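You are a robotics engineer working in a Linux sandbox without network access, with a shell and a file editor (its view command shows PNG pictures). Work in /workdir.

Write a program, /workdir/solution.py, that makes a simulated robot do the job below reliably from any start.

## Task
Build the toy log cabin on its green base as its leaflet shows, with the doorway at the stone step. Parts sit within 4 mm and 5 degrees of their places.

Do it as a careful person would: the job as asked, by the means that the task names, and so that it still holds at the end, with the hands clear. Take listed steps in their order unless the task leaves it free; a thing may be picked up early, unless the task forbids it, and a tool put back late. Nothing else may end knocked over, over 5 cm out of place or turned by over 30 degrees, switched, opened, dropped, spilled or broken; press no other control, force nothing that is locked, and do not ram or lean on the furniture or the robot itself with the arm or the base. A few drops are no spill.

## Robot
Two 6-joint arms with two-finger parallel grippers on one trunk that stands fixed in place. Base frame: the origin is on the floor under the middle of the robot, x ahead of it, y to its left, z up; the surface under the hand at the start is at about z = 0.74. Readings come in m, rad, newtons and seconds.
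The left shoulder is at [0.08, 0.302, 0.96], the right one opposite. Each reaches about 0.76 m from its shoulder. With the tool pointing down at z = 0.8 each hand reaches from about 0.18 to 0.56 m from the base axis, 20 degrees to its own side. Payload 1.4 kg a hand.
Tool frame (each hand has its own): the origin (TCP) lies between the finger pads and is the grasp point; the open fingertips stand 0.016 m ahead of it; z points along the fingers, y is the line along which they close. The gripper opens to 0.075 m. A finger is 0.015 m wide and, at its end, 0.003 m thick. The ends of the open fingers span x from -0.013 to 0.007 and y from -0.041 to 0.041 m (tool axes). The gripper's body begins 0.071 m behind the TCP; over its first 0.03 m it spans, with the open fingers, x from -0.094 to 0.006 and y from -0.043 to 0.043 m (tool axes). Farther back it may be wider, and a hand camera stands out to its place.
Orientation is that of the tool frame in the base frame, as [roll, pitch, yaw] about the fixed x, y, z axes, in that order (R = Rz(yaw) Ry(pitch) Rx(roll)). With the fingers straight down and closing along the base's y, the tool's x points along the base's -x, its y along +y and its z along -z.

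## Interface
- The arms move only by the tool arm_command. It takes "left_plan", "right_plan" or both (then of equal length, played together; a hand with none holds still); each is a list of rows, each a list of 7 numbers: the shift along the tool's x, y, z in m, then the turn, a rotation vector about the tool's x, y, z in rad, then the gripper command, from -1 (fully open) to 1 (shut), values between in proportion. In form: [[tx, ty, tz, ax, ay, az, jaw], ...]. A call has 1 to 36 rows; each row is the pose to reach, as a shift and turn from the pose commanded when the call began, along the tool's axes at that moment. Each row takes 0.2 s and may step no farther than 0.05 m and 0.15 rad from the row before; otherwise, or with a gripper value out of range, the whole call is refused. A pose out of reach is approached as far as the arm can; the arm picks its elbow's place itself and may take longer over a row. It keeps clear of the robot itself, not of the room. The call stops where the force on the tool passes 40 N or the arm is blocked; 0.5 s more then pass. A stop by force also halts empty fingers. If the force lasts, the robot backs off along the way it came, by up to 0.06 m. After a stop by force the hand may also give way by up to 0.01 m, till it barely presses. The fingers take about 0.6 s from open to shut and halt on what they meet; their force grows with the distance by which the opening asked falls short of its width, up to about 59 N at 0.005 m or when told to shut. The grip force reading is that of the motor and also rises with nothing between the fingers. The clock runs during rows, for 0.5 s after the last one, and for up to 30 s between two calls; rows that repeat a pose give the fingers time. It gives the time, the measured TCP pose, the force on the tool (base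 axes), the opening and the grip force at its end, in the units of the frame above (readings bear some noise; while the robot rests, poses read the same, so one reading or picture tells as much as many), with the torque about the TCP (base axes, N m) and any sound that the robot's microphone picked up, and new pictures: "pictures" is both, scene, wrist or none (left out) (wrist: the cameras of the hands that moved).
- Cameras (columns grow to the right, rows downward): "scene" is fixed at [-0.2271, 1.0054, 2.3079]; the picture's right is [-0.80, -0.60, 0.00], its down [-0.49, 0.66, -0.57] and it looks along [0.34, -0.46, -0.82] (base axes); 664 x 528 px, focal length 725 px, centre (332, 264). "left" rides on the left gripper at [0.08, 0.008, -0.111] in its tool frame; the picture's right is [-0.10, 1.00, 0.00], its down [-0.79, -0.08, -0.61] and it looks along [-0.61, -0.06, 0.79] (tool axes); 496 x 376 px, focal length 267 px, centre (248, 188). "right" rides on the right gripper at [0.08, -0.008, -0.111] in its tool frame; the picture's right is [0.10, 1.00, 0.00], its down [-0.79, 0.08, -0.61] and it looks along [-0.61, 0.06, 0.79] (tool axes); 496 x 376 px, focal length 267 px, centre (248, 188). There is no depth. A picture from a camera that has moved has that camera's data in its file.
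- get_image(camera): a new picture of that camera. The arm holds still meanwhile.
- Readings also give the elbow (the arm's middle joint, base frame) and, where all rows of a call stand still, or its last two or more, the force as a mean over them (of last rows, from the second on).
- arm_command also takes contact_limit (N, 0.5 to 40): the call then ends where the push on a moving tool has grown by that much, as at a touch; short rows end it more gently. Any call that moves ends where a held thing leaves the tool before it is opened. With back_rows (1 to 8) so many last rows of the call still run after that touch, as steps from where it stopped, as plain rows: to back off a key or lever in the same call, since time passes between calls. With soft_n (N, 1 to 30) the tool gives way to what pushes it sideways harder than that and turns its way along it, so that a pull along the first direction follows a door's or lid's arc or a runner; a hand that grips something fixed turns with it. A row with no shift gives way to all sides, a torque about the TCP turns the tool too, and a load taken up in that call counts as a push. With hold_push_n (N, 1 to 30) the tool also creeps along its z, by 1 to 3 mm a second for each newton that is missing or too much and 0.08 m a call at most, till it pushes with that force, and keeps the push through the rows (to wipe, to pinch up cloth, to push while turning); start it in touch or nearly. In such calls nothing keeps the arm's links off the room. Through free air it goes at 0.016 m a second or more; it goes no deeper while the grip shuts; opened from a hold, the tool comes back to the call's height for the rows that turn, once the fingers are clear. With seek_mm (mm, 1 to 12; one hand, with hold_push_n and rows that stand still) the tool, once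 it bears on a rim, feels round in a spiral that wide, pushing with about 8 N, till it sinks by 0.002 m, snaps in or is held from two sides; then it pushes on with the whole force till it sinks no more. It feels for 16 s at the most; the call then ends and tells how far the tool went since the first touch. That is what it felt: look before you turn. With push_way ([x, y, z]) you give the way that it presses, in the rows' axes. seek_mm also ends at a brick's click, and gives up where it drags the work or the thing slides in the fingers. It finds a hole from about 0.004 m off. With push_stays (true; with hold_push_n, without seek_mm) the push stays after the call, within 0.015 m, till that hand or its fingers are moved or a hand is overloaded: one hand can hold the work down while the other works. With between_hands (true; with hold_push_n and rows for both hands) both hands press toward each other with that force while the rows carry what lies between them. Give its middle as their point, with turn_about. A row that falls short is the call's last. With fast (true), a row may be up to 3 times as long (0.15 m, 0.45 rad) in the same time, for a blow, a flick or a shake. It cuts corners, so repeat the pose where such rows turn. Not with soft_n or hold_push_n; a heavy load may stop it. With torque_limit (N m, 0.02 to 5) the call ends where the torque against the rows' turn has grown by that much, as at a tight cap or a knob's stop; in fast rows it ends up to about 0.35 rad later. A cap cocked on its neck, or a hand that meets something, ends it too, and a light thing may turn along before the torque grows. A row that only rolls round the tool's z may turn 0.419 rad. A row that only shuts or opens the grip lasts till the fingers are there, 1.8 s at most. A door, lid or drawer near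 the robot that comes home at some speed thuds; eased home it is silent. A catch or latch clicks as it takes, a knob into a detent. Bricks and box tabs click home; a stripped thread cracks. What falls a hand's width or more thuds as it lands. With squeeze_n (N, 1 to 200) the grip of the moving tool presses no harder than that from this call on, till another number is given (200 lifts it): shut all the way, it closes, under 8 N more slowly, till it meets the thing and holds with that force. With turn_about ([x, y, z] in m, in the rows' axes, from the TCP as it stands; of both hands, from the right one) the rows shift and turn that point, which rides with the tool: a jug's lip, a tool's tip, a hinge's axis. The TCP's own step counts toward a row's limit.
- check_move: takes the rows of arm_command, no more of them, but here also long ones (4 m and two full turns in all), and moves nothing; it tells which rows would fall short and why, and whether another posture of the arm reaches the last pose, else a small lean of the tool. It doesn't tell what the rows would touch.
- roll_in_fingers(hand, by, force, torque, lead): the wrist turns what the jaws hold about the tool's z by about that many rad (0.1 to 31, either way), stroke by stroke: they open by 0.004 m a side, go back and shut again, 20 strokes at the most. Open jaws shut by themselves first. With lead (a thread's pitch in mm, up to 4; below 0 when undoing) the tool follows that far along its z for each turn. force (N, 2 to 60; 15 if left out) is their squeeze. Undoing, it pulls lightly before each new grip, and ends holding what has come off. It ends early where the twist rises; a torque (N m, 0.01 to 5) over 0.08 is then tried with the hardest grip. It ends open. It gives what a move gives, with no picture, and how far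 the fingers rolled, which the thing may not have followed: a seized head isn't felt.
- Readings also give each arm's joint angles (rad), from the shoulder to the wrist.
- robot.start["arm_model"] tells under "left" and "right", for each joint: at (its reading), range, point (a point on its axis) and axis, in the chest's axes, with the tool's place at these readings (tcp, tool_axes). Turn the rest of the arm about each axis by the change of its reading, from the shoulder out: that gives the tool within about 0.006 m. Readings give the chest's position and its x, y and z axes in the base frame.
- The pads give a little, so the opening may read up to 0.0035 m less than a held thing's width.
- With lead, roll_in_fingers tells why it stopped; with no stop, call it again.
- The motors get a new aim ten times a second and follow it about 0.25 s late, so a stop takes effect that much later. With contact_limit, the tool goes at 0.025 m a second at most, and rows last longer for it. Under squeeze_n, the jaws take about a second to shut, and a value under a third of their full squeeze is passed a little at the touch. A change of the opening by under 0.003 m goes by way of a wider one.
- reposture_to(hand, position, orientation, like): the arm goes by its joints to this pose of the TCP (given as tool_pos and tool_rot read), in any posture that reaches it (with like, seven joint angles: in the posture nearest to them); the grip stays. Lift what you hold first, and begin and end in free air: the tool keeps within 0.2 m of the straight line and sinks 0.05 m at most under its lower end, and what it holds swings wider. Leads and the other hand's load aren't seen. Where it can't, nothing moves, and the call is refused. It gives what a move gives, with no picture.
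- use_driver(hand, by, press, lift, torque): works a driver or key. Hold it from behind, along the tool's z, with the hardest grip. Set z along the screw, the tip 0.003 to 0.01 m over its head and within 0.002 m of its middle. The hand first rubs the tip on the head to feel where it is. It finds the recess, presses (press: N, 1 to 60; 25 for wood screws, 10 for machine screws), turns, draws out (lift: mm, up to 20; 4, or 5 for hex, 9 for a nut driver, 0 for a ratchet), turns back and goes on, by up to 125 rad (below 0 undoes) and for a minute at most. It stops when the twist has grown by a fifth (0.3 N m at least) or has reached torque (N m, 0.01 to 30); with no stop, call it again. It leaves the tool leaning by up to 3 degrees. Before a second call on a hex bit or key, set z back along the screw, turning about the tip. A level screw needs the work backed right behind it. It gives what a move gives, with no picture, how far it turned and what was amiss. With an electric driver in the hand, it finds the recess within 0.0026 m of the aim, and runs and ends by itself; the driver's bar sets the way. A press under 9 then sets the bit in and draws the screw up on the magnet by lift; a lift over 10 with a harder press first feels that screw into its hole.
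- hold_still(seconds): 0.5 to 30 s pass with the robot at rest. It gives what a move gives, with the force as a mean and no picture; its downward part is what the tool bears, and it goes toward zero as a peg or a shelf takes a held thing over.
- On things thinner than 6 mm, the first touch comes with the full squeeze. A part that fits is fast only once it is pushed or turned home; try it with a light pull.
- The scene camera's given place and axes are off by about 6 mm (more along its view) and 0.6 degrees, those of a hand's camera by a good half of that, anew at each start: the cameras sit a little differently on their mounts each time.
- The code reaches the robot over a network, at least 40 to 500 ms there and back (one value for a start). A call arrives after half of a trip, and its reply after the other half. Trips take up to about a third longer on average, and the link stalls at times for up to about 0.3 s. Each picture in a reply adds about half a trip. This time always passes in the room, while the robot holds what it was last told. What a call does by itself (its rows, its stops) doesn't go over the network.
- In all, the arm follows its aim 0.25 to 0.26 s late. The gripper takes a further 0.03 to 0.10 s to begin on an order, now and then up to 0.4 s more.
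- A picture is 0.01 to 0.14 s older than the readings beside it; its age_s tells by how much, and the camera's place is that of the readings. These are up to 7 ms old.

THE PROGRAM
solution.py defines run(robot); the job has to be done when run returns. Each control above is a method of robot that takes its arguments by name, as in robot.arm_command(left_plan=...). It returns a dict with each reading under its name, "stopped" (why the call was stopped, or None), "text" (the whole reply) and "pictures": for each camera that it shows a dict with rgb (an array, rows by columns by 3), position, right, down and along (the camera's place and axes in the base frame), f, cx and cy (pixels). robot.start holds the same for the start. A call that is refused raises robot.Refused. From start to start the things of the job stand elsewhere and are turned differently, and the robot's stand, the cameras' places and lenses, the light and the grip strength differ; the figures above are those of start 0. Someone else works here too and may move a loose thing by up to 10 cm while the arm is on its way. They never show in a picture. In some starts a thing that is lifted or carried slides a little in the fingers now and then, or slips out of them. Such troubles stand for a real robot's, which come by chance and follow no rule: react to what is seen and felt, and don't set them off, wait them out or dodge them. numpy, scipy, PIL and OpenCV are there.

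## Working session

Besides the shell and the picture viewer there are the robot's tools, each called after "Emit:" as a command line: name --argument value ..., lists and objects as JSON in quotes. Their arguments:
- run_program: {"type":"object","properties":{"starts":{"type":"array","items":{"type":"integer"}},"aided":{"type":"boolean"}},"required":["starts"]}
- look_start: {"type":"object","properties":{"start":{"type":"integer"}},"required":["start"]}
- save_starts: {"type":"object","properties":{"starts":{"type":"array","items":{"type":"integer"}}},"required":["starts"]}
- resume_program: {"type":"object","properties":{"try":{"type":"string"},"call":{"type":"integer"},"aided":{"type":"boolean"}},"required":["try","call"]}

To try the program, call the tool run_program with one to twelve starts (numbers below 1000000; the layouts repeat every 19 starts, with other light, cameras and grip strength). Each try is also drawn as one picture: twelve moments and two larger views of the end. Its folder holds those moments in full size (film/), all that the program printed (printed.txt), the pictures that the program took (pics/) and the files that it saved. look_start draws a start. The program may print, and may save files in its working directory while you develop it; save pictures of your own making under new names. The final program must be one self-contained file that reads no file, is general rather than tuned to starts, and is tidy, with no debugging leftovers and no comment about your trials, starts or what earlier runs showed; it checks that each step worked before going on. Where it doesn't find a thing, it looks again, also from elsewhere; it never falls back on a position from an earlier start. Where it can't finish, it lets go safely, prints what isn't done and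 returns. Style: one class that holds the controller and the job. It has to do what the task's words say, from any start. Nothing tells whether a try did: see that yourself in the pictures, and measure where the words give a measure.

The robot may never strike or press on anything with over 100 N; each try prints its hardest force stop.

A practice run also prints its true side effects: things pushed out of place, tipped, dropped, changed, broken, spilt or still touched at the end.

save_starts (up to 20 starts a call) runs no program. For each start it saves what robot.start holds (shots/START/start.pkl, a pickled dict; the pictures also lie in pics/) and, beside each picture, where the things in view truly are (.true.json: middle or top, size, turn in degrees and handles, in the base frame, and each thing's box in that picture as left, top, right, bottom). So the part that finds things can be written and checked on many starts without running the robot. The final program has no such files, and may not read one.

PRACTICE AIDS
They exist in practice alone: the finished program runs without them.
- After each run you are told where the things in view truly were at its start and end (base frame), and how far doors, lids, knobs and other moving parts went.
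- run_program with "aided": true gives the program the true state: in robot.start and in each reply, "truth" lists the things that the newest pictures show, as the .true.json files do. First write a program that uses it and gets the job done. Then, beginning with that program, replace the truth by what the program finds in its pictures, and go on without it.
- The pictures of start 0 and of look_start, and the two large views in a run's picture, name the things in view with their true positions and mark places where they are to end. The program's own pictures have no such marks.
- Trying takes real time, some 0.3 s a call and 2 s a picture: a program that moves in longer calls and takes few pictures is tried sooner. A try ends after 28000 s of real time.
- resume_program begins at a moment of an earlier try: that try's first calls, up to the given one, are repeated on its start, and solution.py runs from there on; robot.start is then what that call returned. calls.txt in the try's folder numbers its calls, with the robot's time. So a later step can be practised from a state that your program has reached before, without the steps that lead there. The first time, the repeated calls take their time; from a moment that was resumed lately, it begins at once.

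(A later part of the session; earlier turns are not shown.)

View /workdir/v/a.png

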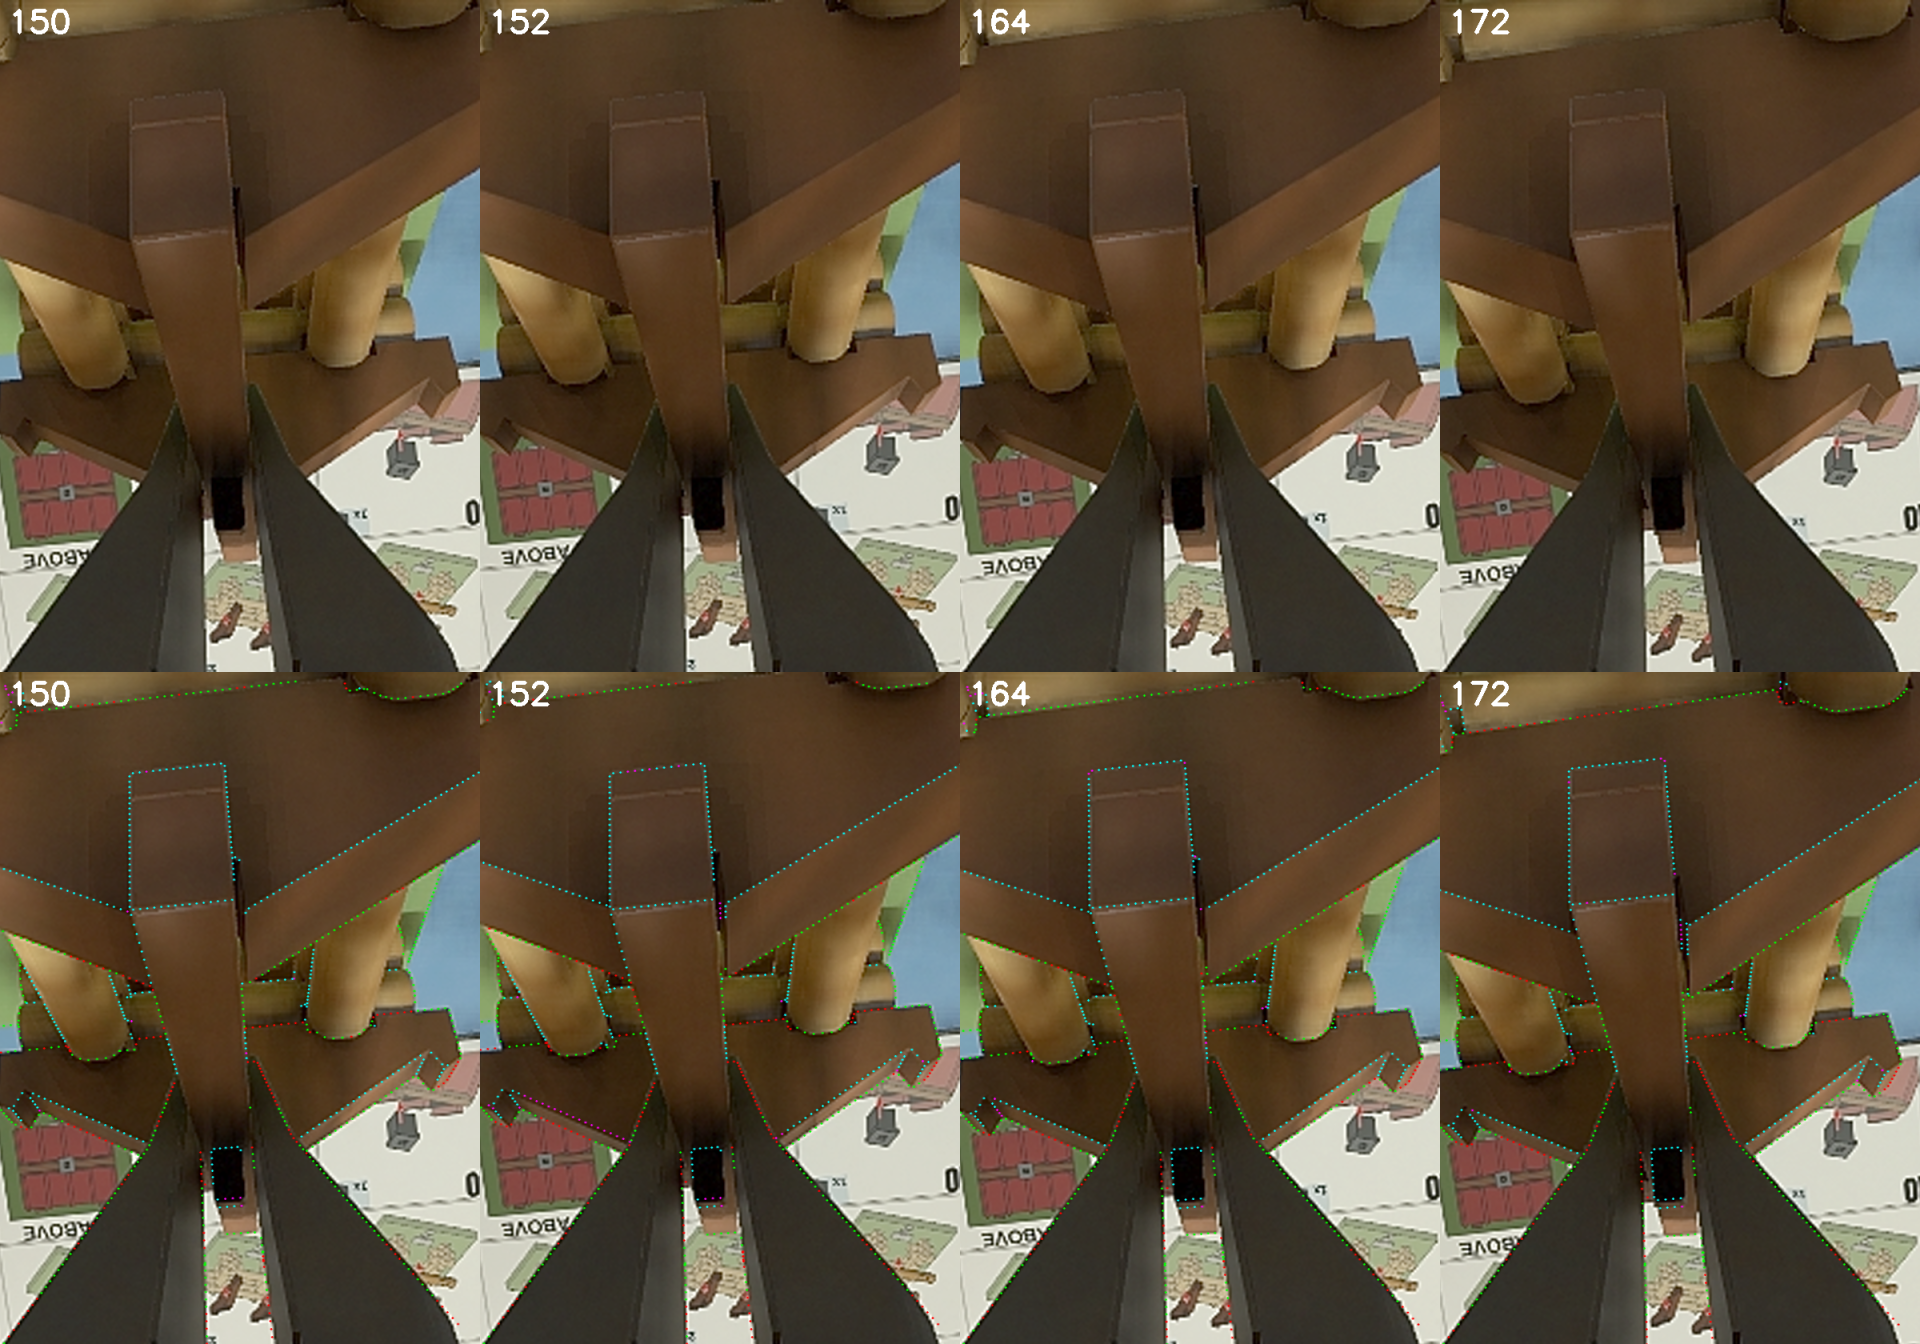

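```bash
cd /workdir && wc -l src/*.py && cat src/a_geometry.py src/d_job.py
```

```text
   234 src/a_geometry.py
   296 src/b_vision.py
   141 src/c_arms.py
   169 src/d_job.py
    91 src/dev.py
   157 src/e_class.py
     0 src/extra.py
   201 src/f_look.py
   230 src/g_move.py
    77 src/h_survey.py
   136 src/i_plan.py
   215 src/j_work.py
    71 src/z_run.py
  2018 total
"""Builds the toy log cabin.

The hand cameras are matched against models of the parts, edge by edge. One Kalman filter
holds the places of the parts together with the errors of the arms and the camera mounts.
Each part is gripped so that both its pick and its place are in reach, steered over its seat
by sight, lowered, and checked after the fingers have let go.
"""
from collections import Counter, defaultdict
from contextlib import suppress
from functools import lru_cache
from itertools import accumulate, product

import cv2
import numpy as np
from numpy.linalg import inv, norm

MM = 1e-3
DEG = np.pi / 180
TABLE_Z, TABLE_FRONT = 0.74, 0.13
UP = np.array([0.0, 0.0, 1.0])
CROSS = np.cross(np.eye(3), np.eye(3)[:, None]).reshape(3, 9)


class Record:
    """Named values."""

    def __init__(self, **values):
        vars(self).update(values)


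# Rigid motions. A pose is a 4 x 4 matrix, a twist is a shift followed by a rotation vector.

def skew(v):
    return (v @ CROSS).reshape(*v.shape, 3)


def unit(v):
    return v / np.maximum(norm(v, axis=-1, keepdims=True), 1e-12)


def pose(shift=(0, 0, 0), turn=(0, 0, 0)):
    shift, turn = np.broadcast_arrays(np.asarray(shift, float), np.asarray(turn, float))
    angle, k = norm(turn, axis=-1)[..., None, None] / np.pi, skew(turn)
    result = np.tile(np.eye(4), (*shift.shape[:-1], 1, 1))
    result[..., :3, :3] += np.sinc(angle) * k + np.sinc(angle / 2) ** 2 / 2 * (k @ k)
    result[..., :3, 3] = shift
    return result


def turned(axis, degrees):
    return pose(turn=np.multiply.outer(np.asarray(degrees) * DEG, np.eye(3)['xyz'.index(axis)]))


def moved(start, twist):
    twist = np.asarray(twist, float)
    return start @ pose(twist[..., :3], twist[..., 3:])


def twist_to(start, end):
    """The twist, in the axes of start, that leads from start to end."""
    d = inv(start) @ end
    sine = (d[..., [2, 0, 1], [1, 2, 0]] - d[..., [1, 2, 0], [2, 0, 1]]) / 2
    cosine = (d[..., 0, 0] + d[..., 1, 1] + d[..., 2, 2] - 1) / 2
    angle = np.arctan2(norm(sine, axis=-1), cosine)
    return np.concatenate([d[..., :3, 3], unit(sine + 1e-15) * angle[..., None]], -1)


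def adjoint(frame):
    turn = frame[:3, :3]
    return np.block([[turn, skew(frame[:3, 3]) @ turn], [np.zeros((3, 3)), turn]])


def carry(frame, points):
    """Points (n x 3) given in a frame, or in each of many, in the axes of its parent."""
    return points @ np.swapaxes(frame[..., :3, :3], -1, -2) + frame[..., None, :3, 3]


def spread(x, y, z, roll, pitch, yaw):
    """A size for each way of moving, given in mm and degrees."""
    return np.array([x * MM, y * MM, z * MM, roll * DEG, pitch * DEG, yaw * DEG])


# Shapes: unions of convex pieces, drawn up in mm.

TABLE, GREEN, WOOD, BROWN, RED, GREY, STONE, FINGER, HIDDEN = range(9)


def piece(low, high, colour):
    """The convex solid between two polygons with matching corners."""
    low, high = np.array(low) * MM, np.array(high) * MM
    middle, count = (low + high).mean(0) / 2, len(low)
    sides = unit(np.cross(np.roll(low, -1, 0) - low, high - low))
    sides *= np.sign(((low - middle) * sides).sum(1))[:, None]
    cap = unit(np.cross(low[1] - low[0], low[2] - low[0]))
    cap = np.tile(cap * np.sign((high[0] - low[0]) @ cap), (count, 1))
    normals = np.vstack([sides, -cap[0], cap[0]])
    edges = np.stack([np.vstack([low, low, high]),
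                      np.vstack([high, np.roll(low, -1, 0), np.roll(high, -1, 0)]),
                      np.vstack([sides, sides, sides]),
                      np.vstack([np.roll(sides, 1, 0), -cap, cap])], 1)
    return Record(corners=np.vstack([low, high]), normals=normals, edges=edges, colour=colour,
                  offsets=(normals * np.vstack([low, low[0], high[0]])).sum(1))


def prism(outline, axis, span, colour, at=(0, 0, 0)):
    outline = np.array(outline, float)
    return piece(*[np.insert(outline, axis, end, 1) + at for end in span], colour)


def block(x, y, z, colour):
    return prism([(x[0], y[0]), (x[1], y[0]), (x[1], y[1]), (x[0], y[1])], 2, z, colour)


def both(size):
    return (-size, size)


def box_round(pieces):
    corners = np.vstack([p.corners for p in pieces]) / MM
    return block(*zip(corners.min(0), corners.max(0)), HIDDEN)


def shape(pieces, hulls=None, turns=2):
    """The hulls stand for the shape in tests for room, and the first of them is its bulk."""
    hulls = hulls or [box_round(pieces)]
    corners = np.unique(np.vstack([p.corners for p in pieces]).round(6), axis=0)
    bulk = corners[depth_in(hulls[0], corners) > -0.1 * MM]
    low, high = corners.min(0), corners.max(0)
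    return Record(pieces=pieces, hulls=hulls, corners=corners, bulk=bulk, low=low, high=high,
                  edges=np.vstack([p.edges for p in pieces]), colour=pieces[0].colour,
                  symmetries=turned('z', np.arange(turns) * 360 / turns))


def depth_in(part, points):
    """How deep each point lies inside a convex piece; below zero outside."""
    return (part.offsets - points @ part.normals.T).min(-1)


def log_pieces(half, notches, axis=0, at=(0, 0, 0), bottom=-99):
    """A round log with flats, and with notches from above and below."""
    cuts = [-half, *[notch + side for notch in notches for side in both(11.25)], half]
    pieces = []
    for i, span in enumerate(zip(cuts, cuts[1:])):
        top, corners = (4.75, 5) if i % 2 else (9.5, 9)
        angles = np.linspace(*np.arcsin(np.array([max(-top, bottom), top]) / 10.45), corners)
        side = 10.45 * np.c_[np.cos(angles), np.sin(angles)]
        pieces.append(prism(np.vstack([side, side[::-1] * [-1, 1]]), axis, span, WOOD, at))
    return pieces


def base_shape():
    plate = block(both(110), (-105, 85), (0, 20), GREEN)
    step = block(both(21.5), (-73.6, -54.4), (20, 26), STONE)
    path = block(both(12), (-104, -73.6), (20, 21), HIDDEN)
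    sills = [log_pieces(67, both(40), 1, (x, 0, 22.2), -2.2) for x in both(55)]
    return shape([plate, step, path, *sills[0], *sills[1]], [plate, step, *map(box_round, sills)])


def gable_shape():
    slope = [(6.8, 4), (66.2, 4), (66.2, 15), (6.8, 49.4)]
    lip = [(66.2, 4), (76, 4), (76, 18.5), (70, 21.7), (66.2, 15)]
    foot = [(51.3, 0), (76, 0), (76, 4), (51.3, 4)]
    pieces = [block(both(6.8), both(8.9), (4, 39.1), BROWN), block(both(28.7), both(8.9), (0, 4), BROWN)]
    pieces += [prism(np.array(outline) * [side, 1], 1, both(8.9), BROWN)
               for side in both(1) for outline in (slope, lip, foot)]
    half = np.array([(76, 0), (76, 19), (70, 22), (7, 50)])
    return shape(pieces, [prism(np.vstack([half, half[::-1] * [-1, 1]]), 1, both(8.9), HIDDEN)])


def ridge_shape():
    beam = [block(both(82), both(6), (3.8, 21.7), BROWN)]
    beam += [block(x, both(6), (0, 3.8), BROWN) for x in ((-82, -65.5), both(44.5), (65.5, 82))]
    peg = block(both(3.3), both(3.3), (21.7, 33.5), BROWN)
    return shape([*beam, peg], [box_round(beam), peg])


def roof_shape():
    ribs = [block((x - 2.7, x + 2.7), both(33.25), (4.8, 12.1), RED) for x in range(-76, 77, 38)]
    cleats = [block((x - 3.5, x + 3.5), both(27.6), (-6.4, 0), RED) for x in both(39.7)]
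    return shape([block(both(82), both(33.25), (0, 4.8), RED), *ribs, *cleats])


def chimney_shape():
    pieces, cap = [block(both(10.9), both(10.9), (0, 25.9), GREY)], (25.9, 30.5)
    for rim in ((4.15, 13), (-13, -4.15)):
        pieces += [block(rim, both(13), cap, GREY), block(both(4.15), rim, cap, GREY)]
    return shape(pieces, turns=4)


def stand_shape(outline, half):
    solid = [prism(outline, 1, both(half), HIDDEN)]
    return shape(solid, solid)


SHAPES = {'long log': shape(log_pieces(82, both(55))), 'medium log': shape(log_pieces(67, both(40))),
          'short log': shape(log_pieces(27, [0])), 'gable': gable_shape(), 'ridge beam': ridge_shape(),
          'roof panel': roof_shape(), 'chimney': chimney_shape(), 'base': base_shape(),
          'leaflet': stand_shape([(0, 0), (300, 0), (150, 285)], 215),
          'unseen': stand_shape([(0, 0), (600, 0), (160, 300)], 400),
          'robot': shape([block((-200, 170), both(440), (795, 855), HIDDEN)])}

# Sections of a finger: z, front x, back x, and inner and outer y beyond half the opening.
FINGER_SECTIONS = np.array([[16, 5.2, -5.1, 0, 2.6], [11.9, 5.5, -10.4, 0, 3.2],
                            [-10.6, 5.2, -29.2, 0.6, 7.5], [-30, 5.6, -43.3, 1.4, 15.2],
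                            [-54, 4.9, -57, 2, 26]])


def finger_rings(width, side):
    return np.array([[(x, side * (y + width / MM / 2), z)
                      for x, y in ((front, inner), (back, inner), (back, outer), (front, outer))]
                     for z, front, back, inner, outer in FINGER_SECTIONS])


@lru_cache(64)
def hand_shape(width):
    rings = [finger_rings(width, side) for side in both(1)]
    return shape([piece(a, b, FINGER) for ring in rings for a, b in zip(ring, ring[1:])]
                 + [block((-94, 7), both(75), (-100, -54), HIDDEN)])


@lru_cache(64)
def hand_balls(width):
    """Centres and radii of balls that stand for the hand in tests for room, the fingers first."""
    balls = []
    for side in both(1):
        rings = finger_rings(width, side) + [0, 0, 3]
        for ring in np.vstack([rings, (rings[1:-1] + rings[2:]) / 2]):
            count = int((ring[0, 0] - ring[1, 0]) / 8) + 2
            balls += [(*p, 0) for a, b in (ring[:2], ring[2:]) for p in np.linspace(a, b, count)]
    reach = max(43, width / MM / 2 + 20)
    balls += [(x, y, z, 11) for x in np.linspace(-86, -2, 6) for y in np.linspace(-reach, reach, 6)
              for z in (-72, -88)]
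    balls += [(84, 0, -115, 19), (50, 0, -115, 10), (20, 0, -115, 10), (-44, 0, -130, 38)]
    return np.array(balls) * MM


# The room. The table is mapped in small square cells.

CELL = 0.005
CELL_X, CELL_Y = np.arange(TABLE_FRONT, 0.9, CELL), np.arange(-0.66, 0.66, CELL)
CELLS = np.array([(x, y, TABLE_Z) for x in CELL_X for y in CELL_Y])
IN_REACH = (np.hypot(CELLS[:, 0] - 0.06, abs(CELLS[:, 1]) - 0.28) < 0.76) & (CELLS[:, 0] > 0.17)


def level(place, height):
    """The upright pose at this height that is nearest to a given one."""
    return pose((*place[:2, 3], height), (0, 0, np.arctan2(place[1, 0], place[0, 0])))


def levelling(place):
    """Turns a twist from the axes of a pose into those of the upright pose nearest to it."""
    return adjoint(inv(level(place, place[2, 3])) @ place)


def leaflet_place(table):
    """Finds the leaflet's front edge in a map that is above zero where the table shows."""
    table = np.sign(table).reshape(len(CELL_X), -1).astype(np.float32)
    offsets = np.stack(np.mgrid[-56:57, -56:57, :1], -1)[:, :, 0] * CELL
    guesses = []
    for yaw in range(-30, 31, 2):
        x, y, _ = np.moveaxis(offsets @ turned('z', yaw)[:3, :3], -1, 0)
        pattern = np.where((x > 0) & (abs(y) < 0.21), -1, 1) * (abs(x) < 0.03) * (abs(y) < 0.25)
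        scores = cv2.filter2D(table, -1, pattern.astype(np.float32), borderType=cv2.BORDER_CONSTANT).ravel()
        scores *= (CELLS[:, 0] > 0.45) & (abs(CELLS[:, 1]) < 0.3)
        guesses.append((scores.max() / abs(pattern).sum(), pose(CELLS[scores.argmax()]) @ turned('z', yaw)))
    return max(guesses, key=lambda guess: guess[0])


# The cabin, in the steps of its leaflet. Its frame is that of the base, with the stone step at -y.

KINDS = ['long log', 'medium log', 'short log', 'gable', 'ridge beam', 'roof panel', 'chimney']


def new_stage(hover, rim, depth, capture):
    """A stretch of a part's way down, by three heights over its seat: where it is lined up, where it
    has to pass a rim, and how far down it then has to get. The rim takes in offsets (x, y) up to capture.
    """
    return Record(hover=hover * MM, rim=rim * MM, depth=depth * MM, capture=np.array(capture) * MM)


def new_seat(step, kind, position, yaw=0, slope=0):
    """A place in the cabin. A part comes down to it in stages, and bears on others with some slack."""
    notch, snug = [(8.5, 3, 1.2, (1.6, 1.6))], (0.5, 0.5)
    bearings, stages, slack = {
        'long log': ([(-55, 0, -4.75), (55, 0, -4.75)], notch, snug),
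        'medium log': ([(-40, 0, -4.75), (40, 0, -4.75)], notch, snug),
        'short log': ([(0, 0, -4.75)], notch, snug),
        'gable': ([(-40, 0, 4), (40, 0, 4)], notch, (1.5, 0.5)),
        'ridge beam': ([(-55, 0, 3.8), (55, 0, 3.8)],
                       [(17.5, 10.3, 8.2, (3, 0.8)), (6.5, 3.3, 0, (1.2, 3))], (0.3, 0)),
        'roof panel': ([(-55, 0, 0), (55, 0, 0)], [(15, 6.5, 1.5, (1.6, 2))], (1.5, 0)),
        'chimney': ([(0, 0, 0)], [(18, 12, 9, (0.9, 0.9)), (4, 1, 1.5, (0.9, 0.9))], (0, 0))}[kind]
    return Record(step=step, kind=kind, bearings=np.array(bearings) * MM, slack=np.array([*slack, 0.3]) * MM,
                  stages=[new_stage(*stage) for stage in stages],
                  place=pose(np.array(position) * MM) @ turned('z', yaw) @ turned('x', slope))


def cabin_seats():
    seats = []
    for step, z in ((2, 32.1), (4, 51.9)):
        seats += [new_seat(step, 'long log', (0, 40, z))]
        seats += [new_seat(step, 'short log', (x, -40, z)) for x in both(55)]
        seats += [new_seat(step + 1, 'medium log', (x, 0, z + 9.9), 90) for x in both(55)]
    seats += [new_seat(6, 'long log', (0, y, 71.7)) for y in both(40)]
    seats += [new_seat(7, 'gable', (x, 0, 72.3), 90) for x in both(55)]
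    seats += [new_seat(8, 'ridge beam', (0, 0, 107.5))]
    seats += [new_seat(9, 'roof panel', (0, side * 37.1, 104.5), 0, -side * 30) for side in both(1)]
    return seats + [new_seat(10, 'chimney', (0, 0, 129.5))]


SEATS = cabin_seats()

# How well a held part is lined up before it is lowered.
FINE = {'long log': spread(0.7, 0.7, 2, 3, 0.8, 0.45), 'medium log': spread(0.7, 0.7, 2, 3, 1, 0.6),
        'short log': spread(0.8, 0.8, 2, 3, 2, 1.5), 'gable': spread(0.7, 0.6, 2, 1.5, 1, 0.5),
        'ridge beam': spread(0.7, 0.35, 2, 2, 0.8, 0.25), 'roof panel': spread(0.7, 0.9, 2.5, 3, 0.8, 0.6),
        'chimney': spread(0.4, 0.4, 2, 2, 2, 2)}

# How far a seated part may shift when it is let go or knocked, and when a part above it is pushed.
KNOCK, JOLT = spread(1.2, 1.2, 2, 2, 1.5, 1.5), spread(0.4, 0.5, 0.05, 0.3, 0.05, 0.25)

# Grips. For each hold: its middle (x, y), the height of the fingertips, the hand's yaw in the
# part's frame, the width between the pads, and how much less good it is than the best.

OPEN = 0.075
SQUEEZE = 30
LEANS = (-30, -20, -10, 0, 10, 20, 30, 40, 45, 50, 55, 59)
HOLDS = {
    'long log': [(x, 0, -7.3, 0, 21, cost) for x, cost in ((-12, 0), (-30, 0.5), (15, 1.5), (-70, 4), (70, 5))],
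    'medium log': [(x, 0, -7.3, 0, 21, cost) for x, cost in ((-3, 0), (-18, 0.3), (15, 1), (-57, 4), (57, 5))],
    'short log': [(0, 0, -7.3, 90, 54, 0), (-20, 0, -7.3, 0, 21, 1), (0, 0, -7.3, 0, 21, 1),
                  (20, 0, -7.3, 0, 21, 1.5)],
    'gable': [(-14, 0, 18, 0, 17.8, 0), (-32, 0, 12, 0, 17.8, 0.5), (15, 0, 18, 0, 17.8, 1.5),
              (-10, 0, 34, 0, 17.8, 2), (-65, 0, 5, 0, 17.8, 4), (60, 0, 5, 0, 17.8, 5)],
    'ridge beam': [(-14, 0, 5, 0, 12, 0), (-30, 0, 5, 0, 12, 0.5), (15, 0, 5, 0, 12, 1.5),
                   (0, 0, 22.5, 90, 6.5, 2), (-72, 0, 4, 0, 12, 4), (-74, 0, 12, 0, 12, 5)],
    'roof panel': [(0, 0, 5, 90, 5.4, 0), (0, -15, 5, 90, 5.4, 0.7), (0, -26, 5, 90, 5.4, 3),
                   *[(x, y, 5, 90, 5.4, (abs(x) - y) / 20) for x in (-76, -38, 38, 76) for y in (0, -26)],
                   (-20, 0, -3.5, 0, 66.5, 2), (-55, 0, -3.5, 0, 66.5, 3)],
    'chimney': [(0, 0, 17, 0, 26, 0), (0, 0, 21, 0, 26, 2), (-6, 0, 21, 0, 26, 8)]}


def way_out(hands):
    """The steepest way up between the planes of a hand's pads."""
    across = hands[..., :3, 1]
    return unit(UP - across * across[..., 2:])


@lru_cache
def grips_for(kind):
    """All ways to hold a part, as poses of the tool in the part's frame.

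    The hand may lean, or roll round a log. It may also enter askew or rolled, so that the closing
    fingers swing or tip the part into line. Such grips, those at an end and those with much lean
    leave more doubt of how the part lies over its seat.
    """
    grips, height, steepest = [], SHAPES[kind].high[2] / MM, 40 if kind == 'roof panel' else 25
    for x, y, tips, yaw, width, cost in HOLDS[kind]:
        middle, rise = np.array([x, y, 0]) * MM, height - tips
        rounded = kind.endswith('log') and yaw == 0
        rolls = (8, 16, 24) if rounded else (16,) if abs(x) > 50 and width < 30 and yaw == 0 else ()
        slants = [(0, askew) for askew in (0, -30, -15, 15, 30)] + [(side * roll, 0) for roll in rolls for side in both(1)]
        for lean, (roll, askew) in product(LEANS, slants):
            tip = 0 if rounded else roll
            span = width / np.cos(askew * DEG) + (2.6 * rise + 12) * np.tan(abs(askew) * DEG) + abs(tip)
            if span > 68:
                continue
            opening = min(OPEN, round((span + 16 - abs(roll) * 0.35) / 2) * 2 * MM)
            tool = hand_pose((0, 0, 0), yaw, lean, roll)
            tool[:3, 3] = middle - carry(tool, np.array([[-1, 0, 10]]) * MM)[0]
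            balls = hand_balls(opening)
            lowest = carry(tool, balls[balls[:, 3] == 0, :3])[:, 2].min()
            tool[:3, 3] += way_out(tool) * ((tips - abs(roll) / 20) * MM - lowest) / way_out(tool)[2]
            entry = pose(middle) @ turned('z', askew) @ pose(-middle) @ tool
            grips.append(Record(tool=turned('x', -tip) @ tool, entry=entry, rise=rise * MM, width=width * MM,
                                least=max(width / 2, width - 5) * MM, opening=opening, rounded=rounded,
                                swings=bool(askew or tip),
                                doubt=(max(lean - steepest, 0) / 10) ** 2 + 6 * (abs(x) > 50) + 4 * bool(askew or tip),
                                label=(x, y, yaw, lean, roll, askew),  # DEV
                                cost=cost + ((lean - 5) / 28) ** 2 + (roll / 10) ** 2 + abs(askew + tip) / 5))
    return grips


def grip_values(kind, name):
    return np.array([getattr(grip, name) for grip in grips_for(kind)])


def next_aim(misses, stages, sight):
    """The offset from a seat that suits most of the errors of sight which the misses so far leave possible."""
    def fits(offset, capture):
        return (1 / (1 + np.exp(np.minimum(abs(offset - errors) - capture, 0.01) / (0.25 * MM)))).prod(-1)

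    errors = np.stack(np.mgrid[-12:13, -12:13], -1).reshape(-1, 2) * 0.25 * MM
    capture = np.min([stage.capture for stage in stages], 0)
    doubt = np.diag(capture / 2) ** 2 + np.outer(sight, sight) * (1.2 * MM) ** 2
    odds = np.exp(-(errors @ inv(doubt) * errors).sum(1) / 2)
    for offset, stage in misses:
        odds *= 1 - 0.9 * fits(offset, stage.capture)
    return errors[(fits(errors[:, None], capture) @ odds).argmax()]


def cheapest_of(moves):
    return min((move for move in moves if np.isfinite(move.cost)), key=lambda move: move.cost, default=None)
```

```bash
cd /workdir && cat src/j_work.py src/z_run.py
```

```text
    # Handling the parts.

    def pick(self, arm, part, grip):
        """Grips a part and lifts it. Gives up if the part is not as it was seen before."""
        def above(height):
            return lambda: pose(way_out(self.place(part) @ grip.entry) * height) @ self.place(part) @ grip.entry

        def in_place():
            return part in self.parts and part.support > 0.3 and self.has_room(arm, above(0)(), part)

        arm.opening, part.support, part.expected = grip.opening, 0, 0.7
        if not self.travel(arm, above(grip.rise + 0.015)(), focus=part):
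            return False
        rough = np.diag(1 / spread(7, 4, 7, 3, 3, 3))
        if not (in_place() and self.steer(arm, arm.hand, above(grip.rise + 0.013), rough, part) < 1.8 and in_place()):
            return False
        fine = np.diag(1 / spread(2.5, 2, 1.5, 2, 2.5, 2))
        self.settle(arm, arm.hand, above(0)(), fine, 5)
        if self.misfit(arm.hand, above(0)(), fine) > 2:
            return False
        self.hand_over(part, arm.hand)
        arm.held, part.seat, part.seated, part.grip = part, None, False, grip
        self.set_fingers(arm, 0)
        self.note('gripped', round(arm.width / MM, 1), 'of', grip.width / MM)  # DEV
        if not grip.least < arm.width < grip.width + 0.003:
            self.let_go(arm, None)
            self.back_off(arm, way_out(self.place(arm.hand)), grip.rise + 0.015, part)
            return False

        # The pads square the part up; along them it stays as it was seen, and there it may slide.
        across = abs(grip.tool[:2, 1]).argmax()
        part.sliding = np.array([across == 1, across == 0, True, across == 0 or grip.rounded, across == 1, False])
        part.play = np.where(part.sliding, spread(1, 1, 0.6, 1.2, 1, 1), spread(0.4, 0.4, 0.4, 0.6, 0.6, 0.6))
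        seen = twist_to(inv(grip.entry), self.local(part))
        self.reset(part, arm.hand, moved(inv(grip.tool), seen * part.sliding), part.play)
        part.expected = 0.7
        self.back_off(arm, self.place(part)[:3, 2], 0.035, part)
        return True

    def back_off(self, arm, way, distance, focus=None):
        hands = pose(np.outer((0.3, 1), way * distance)) @ self.place(arm.hand)
        self.drive(arm, self.solve(arm, hands)[0], 2 * CREEP, focus=focus)

    def let_go(self, arm, parent):
        part, arm.held = arm.held, None
        self.hand_over(part, parent)
        part.expected = 0.7
        self.set_fingers(arm, min(part.grip.opening, part.grip.width + 0.012))

    def press(self, arm, part, height):
        """Lowers a held part by the shoulder alone, a little firmer each time, till it is this low."""
        for firmness in (0.001, 0.003, 0.005):
            place = self.place(part)
            if place[2, 3] > height:
                rise = place[2, :3] @ self.joint_twists(arm, part)[:3, 1]
                turn = SHOULDER * (height - firmness - place[2, 3]) / rise
                self.drive(arm, [self.true_angles(arm) + turn], CREEP, look=False, free=False)

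    def look_after_push(self, arm):
        self.loosen(self.base, spread(0.3, 0.3, 0, 0, 0, 0.1))
        for part in self.parts:
            self.loosen(part, JOLT * (part.parent is self.base))
        self.relax(arm, focus=arm.held)

    def lower(self, arm, part, goal, stages, tolerance):
        """Lines a held part up so that the shoulder's arc leads it past each rim, and lowers it.

        Gives how far beside its goal the part was headed in the last stage that it came to, and that stage.
        """
        def lined_up():
            return moved(pose(stage.rim * UP) @ goal(), arc * (stage.hover - stage.rim))

        def height():
            return (self.place(part) - goal())[2, 3]

        upright = levelling(goal())
        for stage in [stage for stage in stages[:-1] if height() > stage.rim - MM] + stages[-1:]:
            if stage is not stages[0]:
                tolerance = np.maximum(tolerance, spread(0.7, 0.7, 0, 0, 0, 0.5))
            arc = self.joint_twists(arm, part)[:, 1]
            arc /= (upright @ arc)[2]
            sheared = (np.eye(6) - np.outer(upright @ arc - np.eye(6)[2], np.eye(6)[2])) @ upright
            misfit = self.steer(arm, part, lined_up, sheared / tolerance[:, None], part)
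            offset = (sheared @ twist_to(lined_up(), self.place(part)))[:2]
            if misfit > 4:
                break
            self.press(arm, part, goal()[2, 3] + stage.depth)
            self.look_after_push(arm)
            self.note('lower', offset / MM, twist_to(goal(), self.place(part)) / UNIT, round(part.support, 2))  # DEV
            if height() > stage.depth + MM:
                break
        return offset, stage

    def centre(self, arm, part, due):
        """Shifts a held part that is down, and with it the parts below, toward the middle of their slack."""
        across = 0.7 if part.kind == 'gable' else 1.2
        tolerance = np.maximum(2 * FINE[part.kind] * [0, 0, 0, 1, 1, 1], spread(1.2, across, 1, 0, 0, 1))
        for _ in range(3):
            place, upright = self.place(part), levelling(self.place(part))
            miss = upright @ twist_to(place, self.place(self.base) @ due) * [1, 1, 0, 0, 0, 1]
            goal, gauge = moved(place, inv(upright) @ miss), upright / tolerance[:, None]
            self.note('centre', miss / UNIT)  # DEV
            if self.misfit(part, goal, gauge) < 1 or not self.nudge(arm, part, goal, gauge, 0.25):
                break
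            self.look_after_push(arm)

    def put(self, move):
        """Sets a held part into its seat, or down on a spot of the table. Lets go once it is down."""
        arm, part, seat = move.arm, move.part, move.seat
        stages = seat.stages if seat else [new_stage(8, 0, 0.8, (4, 4))]
        bearings = seat.bearings if seat else np.zeros((1, 3))
        tolerance = FINE[part.kind] * (1 if seat else [4, 4, 2, 1.5, 1.5, 4])

        def goal(aside=np.zeros(6)):
            return moved((self.place(self.base) @ self.seat_place(seat) if seat else move.spot) @ move.turn, aside)

        def hover():
            return pose((stages[0].hover + 0.01) * UP) @ goal()

        def is_down(margin):
            miss = carry(self.place(part), bearings) - carry(goal(), bearings)
            return miss[:, 2].max() < margin and (not seat or abs(miss).max() < 0.005)

        aside, misses = np.zeros(6), []
        for attempt in range(9):
            if attempt == 0 or self.apart(part, hover()):
                hand = hover() @ inv(self.local(part))
                if (attempt and not self.has_room(arm, hand)) or not self.travel(arm, hand, focus=part):
                    return False
            if seat and (self.base.lost or part.support < 0.15):
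                return False
            offset, stage = self.lower(arm, part, lambda: goal(aside), stages, tolerance)
            if is_down(0.0036 if attempt else 0.0026):
                if seat:
                    self.centre(arm, part, seat.place @ move.turn)
                self.release(move, goal())
                return True
            held, camera = (inv(level(goal(), 0)) @ [self.place(part), self.place(arm.camera)])[:, :3, 3]
            misses.append((aside[:2] + offset, stage))
            aside[:2] = next_aim(misses, stages, unit(held - camera)[:2])
            self.note('aim', stages.index(stage), misses[-1][0] / MM, aside[:2] / MM)  # DEV
            stage = stage if attempt % 3 < 2 else stages[0]
            self.back_off(arm, UP, max(goal()[2, 3] + stage.hover + MM - held[2], 0.003), part)
        return False

    def release(self, move, goal):
        """Opens the fingers, draws them back, and sees where the part has come to rest."""
        arm, part, seat = move.arm, move.part, move.seat
        self.let_go(arm, self.base if seat else None)
        part.moves, part.failures = part.moves + 1, defaultdict(float)
        if seat:
            part.seat, part.due = seat, seat.place @ move.turn
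            rest = self.seat_place(seat) @ move.turn
            slid = np.clip(twist_to(rest, self.local(part)), -KNOCK, KNOCK) * [1, 1, 0, 0, 0, 1]
            self.reset(part, self.base, moved(rest, slid), np.zeros(6))
            self.doubt(self.neighbours(seat))
        else:
            self.reset(part, None, level(self.place(part), goal[2, 3]), spread(2, 2, 0.2, 1, 0.2, 2))
        self.back_off(arm, way_out(self.place(arm.hand)), part.grip.rise + 0.012, part)

    def set_aside(self, move):
        """Frees the hand of a part that would not go down where it was meant to."""
        for _ in range(2):
            picks = {move.arm: np.where(move.choice, 0, np.inf)}
            aside = cheapest_of(self.relays(move.part, move.seat or self.last_seat(move.part), picks))
            if aside and self.put(aside):
                return
        raise GiveUp(f'a {move.part.kind} could not be set down')

    # Checking the cabin.

    def ends_step(self, seat):
        return seat is [other for other in self.seats if other.step == seat.step][-1]

    def neighbours(self, seat):
        """The parts to check once a seat is filled: its step's when that is whole, at the end the roof's too."""
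        step = [other for other in self.seats if other.step == seat.step and self.ends_step(seat)]
        return [part for part in self.parts if part.seat in (self.seats[-3:] if seat is self.seats[-1] else [seat, *step])]

    def doubt(self, parts):
        for part in parts:
            self.loosen(part, KNOCK)
            part.support = 0

    def is_seated(self, part):
        """Whether a part lies in its seat. If so, the filter is told that it lies flat there."""
        seat = part.seat
        rest = self.seat_place(seat) @ inv(seat.place) @ part.due
        heights = (carry(inv(rest) @ self.local(part), seat.bearings) - seat.bearings)[:, 2]
        miss = twist_to(part.due, self.local(part))
        self.note('seated', part.kind, miss / UNIT, heights / MM, round(part.support, 2))  # DEV
        if heights.max() > 0.0027 or norm(miss[:3]) > 0.0037 or norm(miss[3:]) > 4.5 * DEG:
            return False
        self.assume(self.base, part, rest, spread(5, 5, 0.3, 0.7, 0.3 if len(heights) > 1 else 1, 5))
        return True

    def inspect(self, arm, parts, sides=1):
        """Looks at parts till each has shown well in its seat from so many sides, or twice out of it."""
        verdicts = {part: [True] * bool(part.support > 0.5 and self.is_seated(part)) for part in parts}
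        across = self.place(arm.hand)[:2, 1]
        facing = np.arctan2(-across[0], across[1]) * arm.side / DEG
        for part, yaw in product(parts, sorted((-60, 10, -110), key=lambda yaw: abs(yaw - facing) < 35)):
            unsure = [each for each in parts if sum(verdicts[each]) < sides and verdicts[each].count(False) < 2]
            if part in unsure:
                self.doubt(unsure)
                part.expected = 0.7
                self.look_at(arm, self.place(part)[:3, 3], yaw, 10, 0.2, part)
                for each in unsure:
                    if each.support > (0.4 if each is part else 0.6):
                        verdicts[each].append(self.is_seated(each))
        for part in parts:
            part.seated = verdicts[part][-1:] == [True]
            if not verdicts[part]:
                self.forget(part)

    # The job.

    def open_seats(self):
        return [seat for seat in self.seats if not any(part.seat is seat and part.seated for part in self.parts)]

    def carry_out(self, move):
        arm, part, seat = move.arm, move.part, move.seat
        self.note('plan', part.kind, arm.name, round(move.cost, 1), self.place(part)[:2, 3], move.grip.label, 'seat %d' % self.seats.index(seat) if seat else move.spot[:2, 3])  # DEV
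        try:
            if not self.pick(arm, part, move.grip):
                part.failures[arm] += 2 * move.choice
            elif not self.put(move):
                self.set_aside(move)
                self.setbacks[seat, arm] += 1
                below = [other for other in self.parts if other.seat and seat and other.seat.step == seat.step - 1]
                self.doubt(below)
                self.inspect(arm, below)
            elif seat:
                self.inspect(arm, self.neighbours(seat), 1 + self.ends_step(seat))
        except Slipped:
            self.note('SLIPPED')  # DEV
            self.let_go(arm, None)
            self.forget(part)
            self.back_off(arm, UP, 0.04)

    def build(self):
        tries = Counter()
        while self.open_seats():
            seat = self.open_seats()[0]
            self.checkpoint(seat)  # DEV
            tries[seat] += 1
            if tries[seat] > 16:
                raise GiveUp(f'a {seat.kind} could not be seated')
            if not self.searched:
                self.search()
            known = self.loose(seat.kind) or any(part.seat is seat for part in self.parts)
            move = self.next_move(seat) if known else None
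            if move:
                self.carry_out(move)
            else:
                tries[seat] += 4
                for part in self.loose(seat.kind):
                    self.forget(part)
                self.rouse(1)

    def clear_hands(self):
        """Lowers what a hand still holds till it rests, lets go, and takes both hands away."""
        for arm in self.arms:
            if arm.held:
                with suppress(Slipped):
                    self.press(arm, arm.held, self.place(arm.held)[2, 3] - 0.02)
                self.let_go(arm, None)
                self.back_off(arm, UP, 0.05)
        for arm in sorted(self.arms, key=lambda arm: arm.parked):
            self.park(arm)

    def run(self):
        try:
            if self.base is not None:  # DEV
                self.survey = lambda: None  # DEV
            self.survey()
            self.build()
        except (GiveUp, self.robot.Refused) as reason:
            print(f'Not finished: {reason}. Not in place:', ', '.join(seat.kind for seat in self.open_seats()))
        with suppress(GiveUp, self.robot.Refused):
            self.clear_hands()


def run(robot):
    CabinBuilder(robot).run()
```

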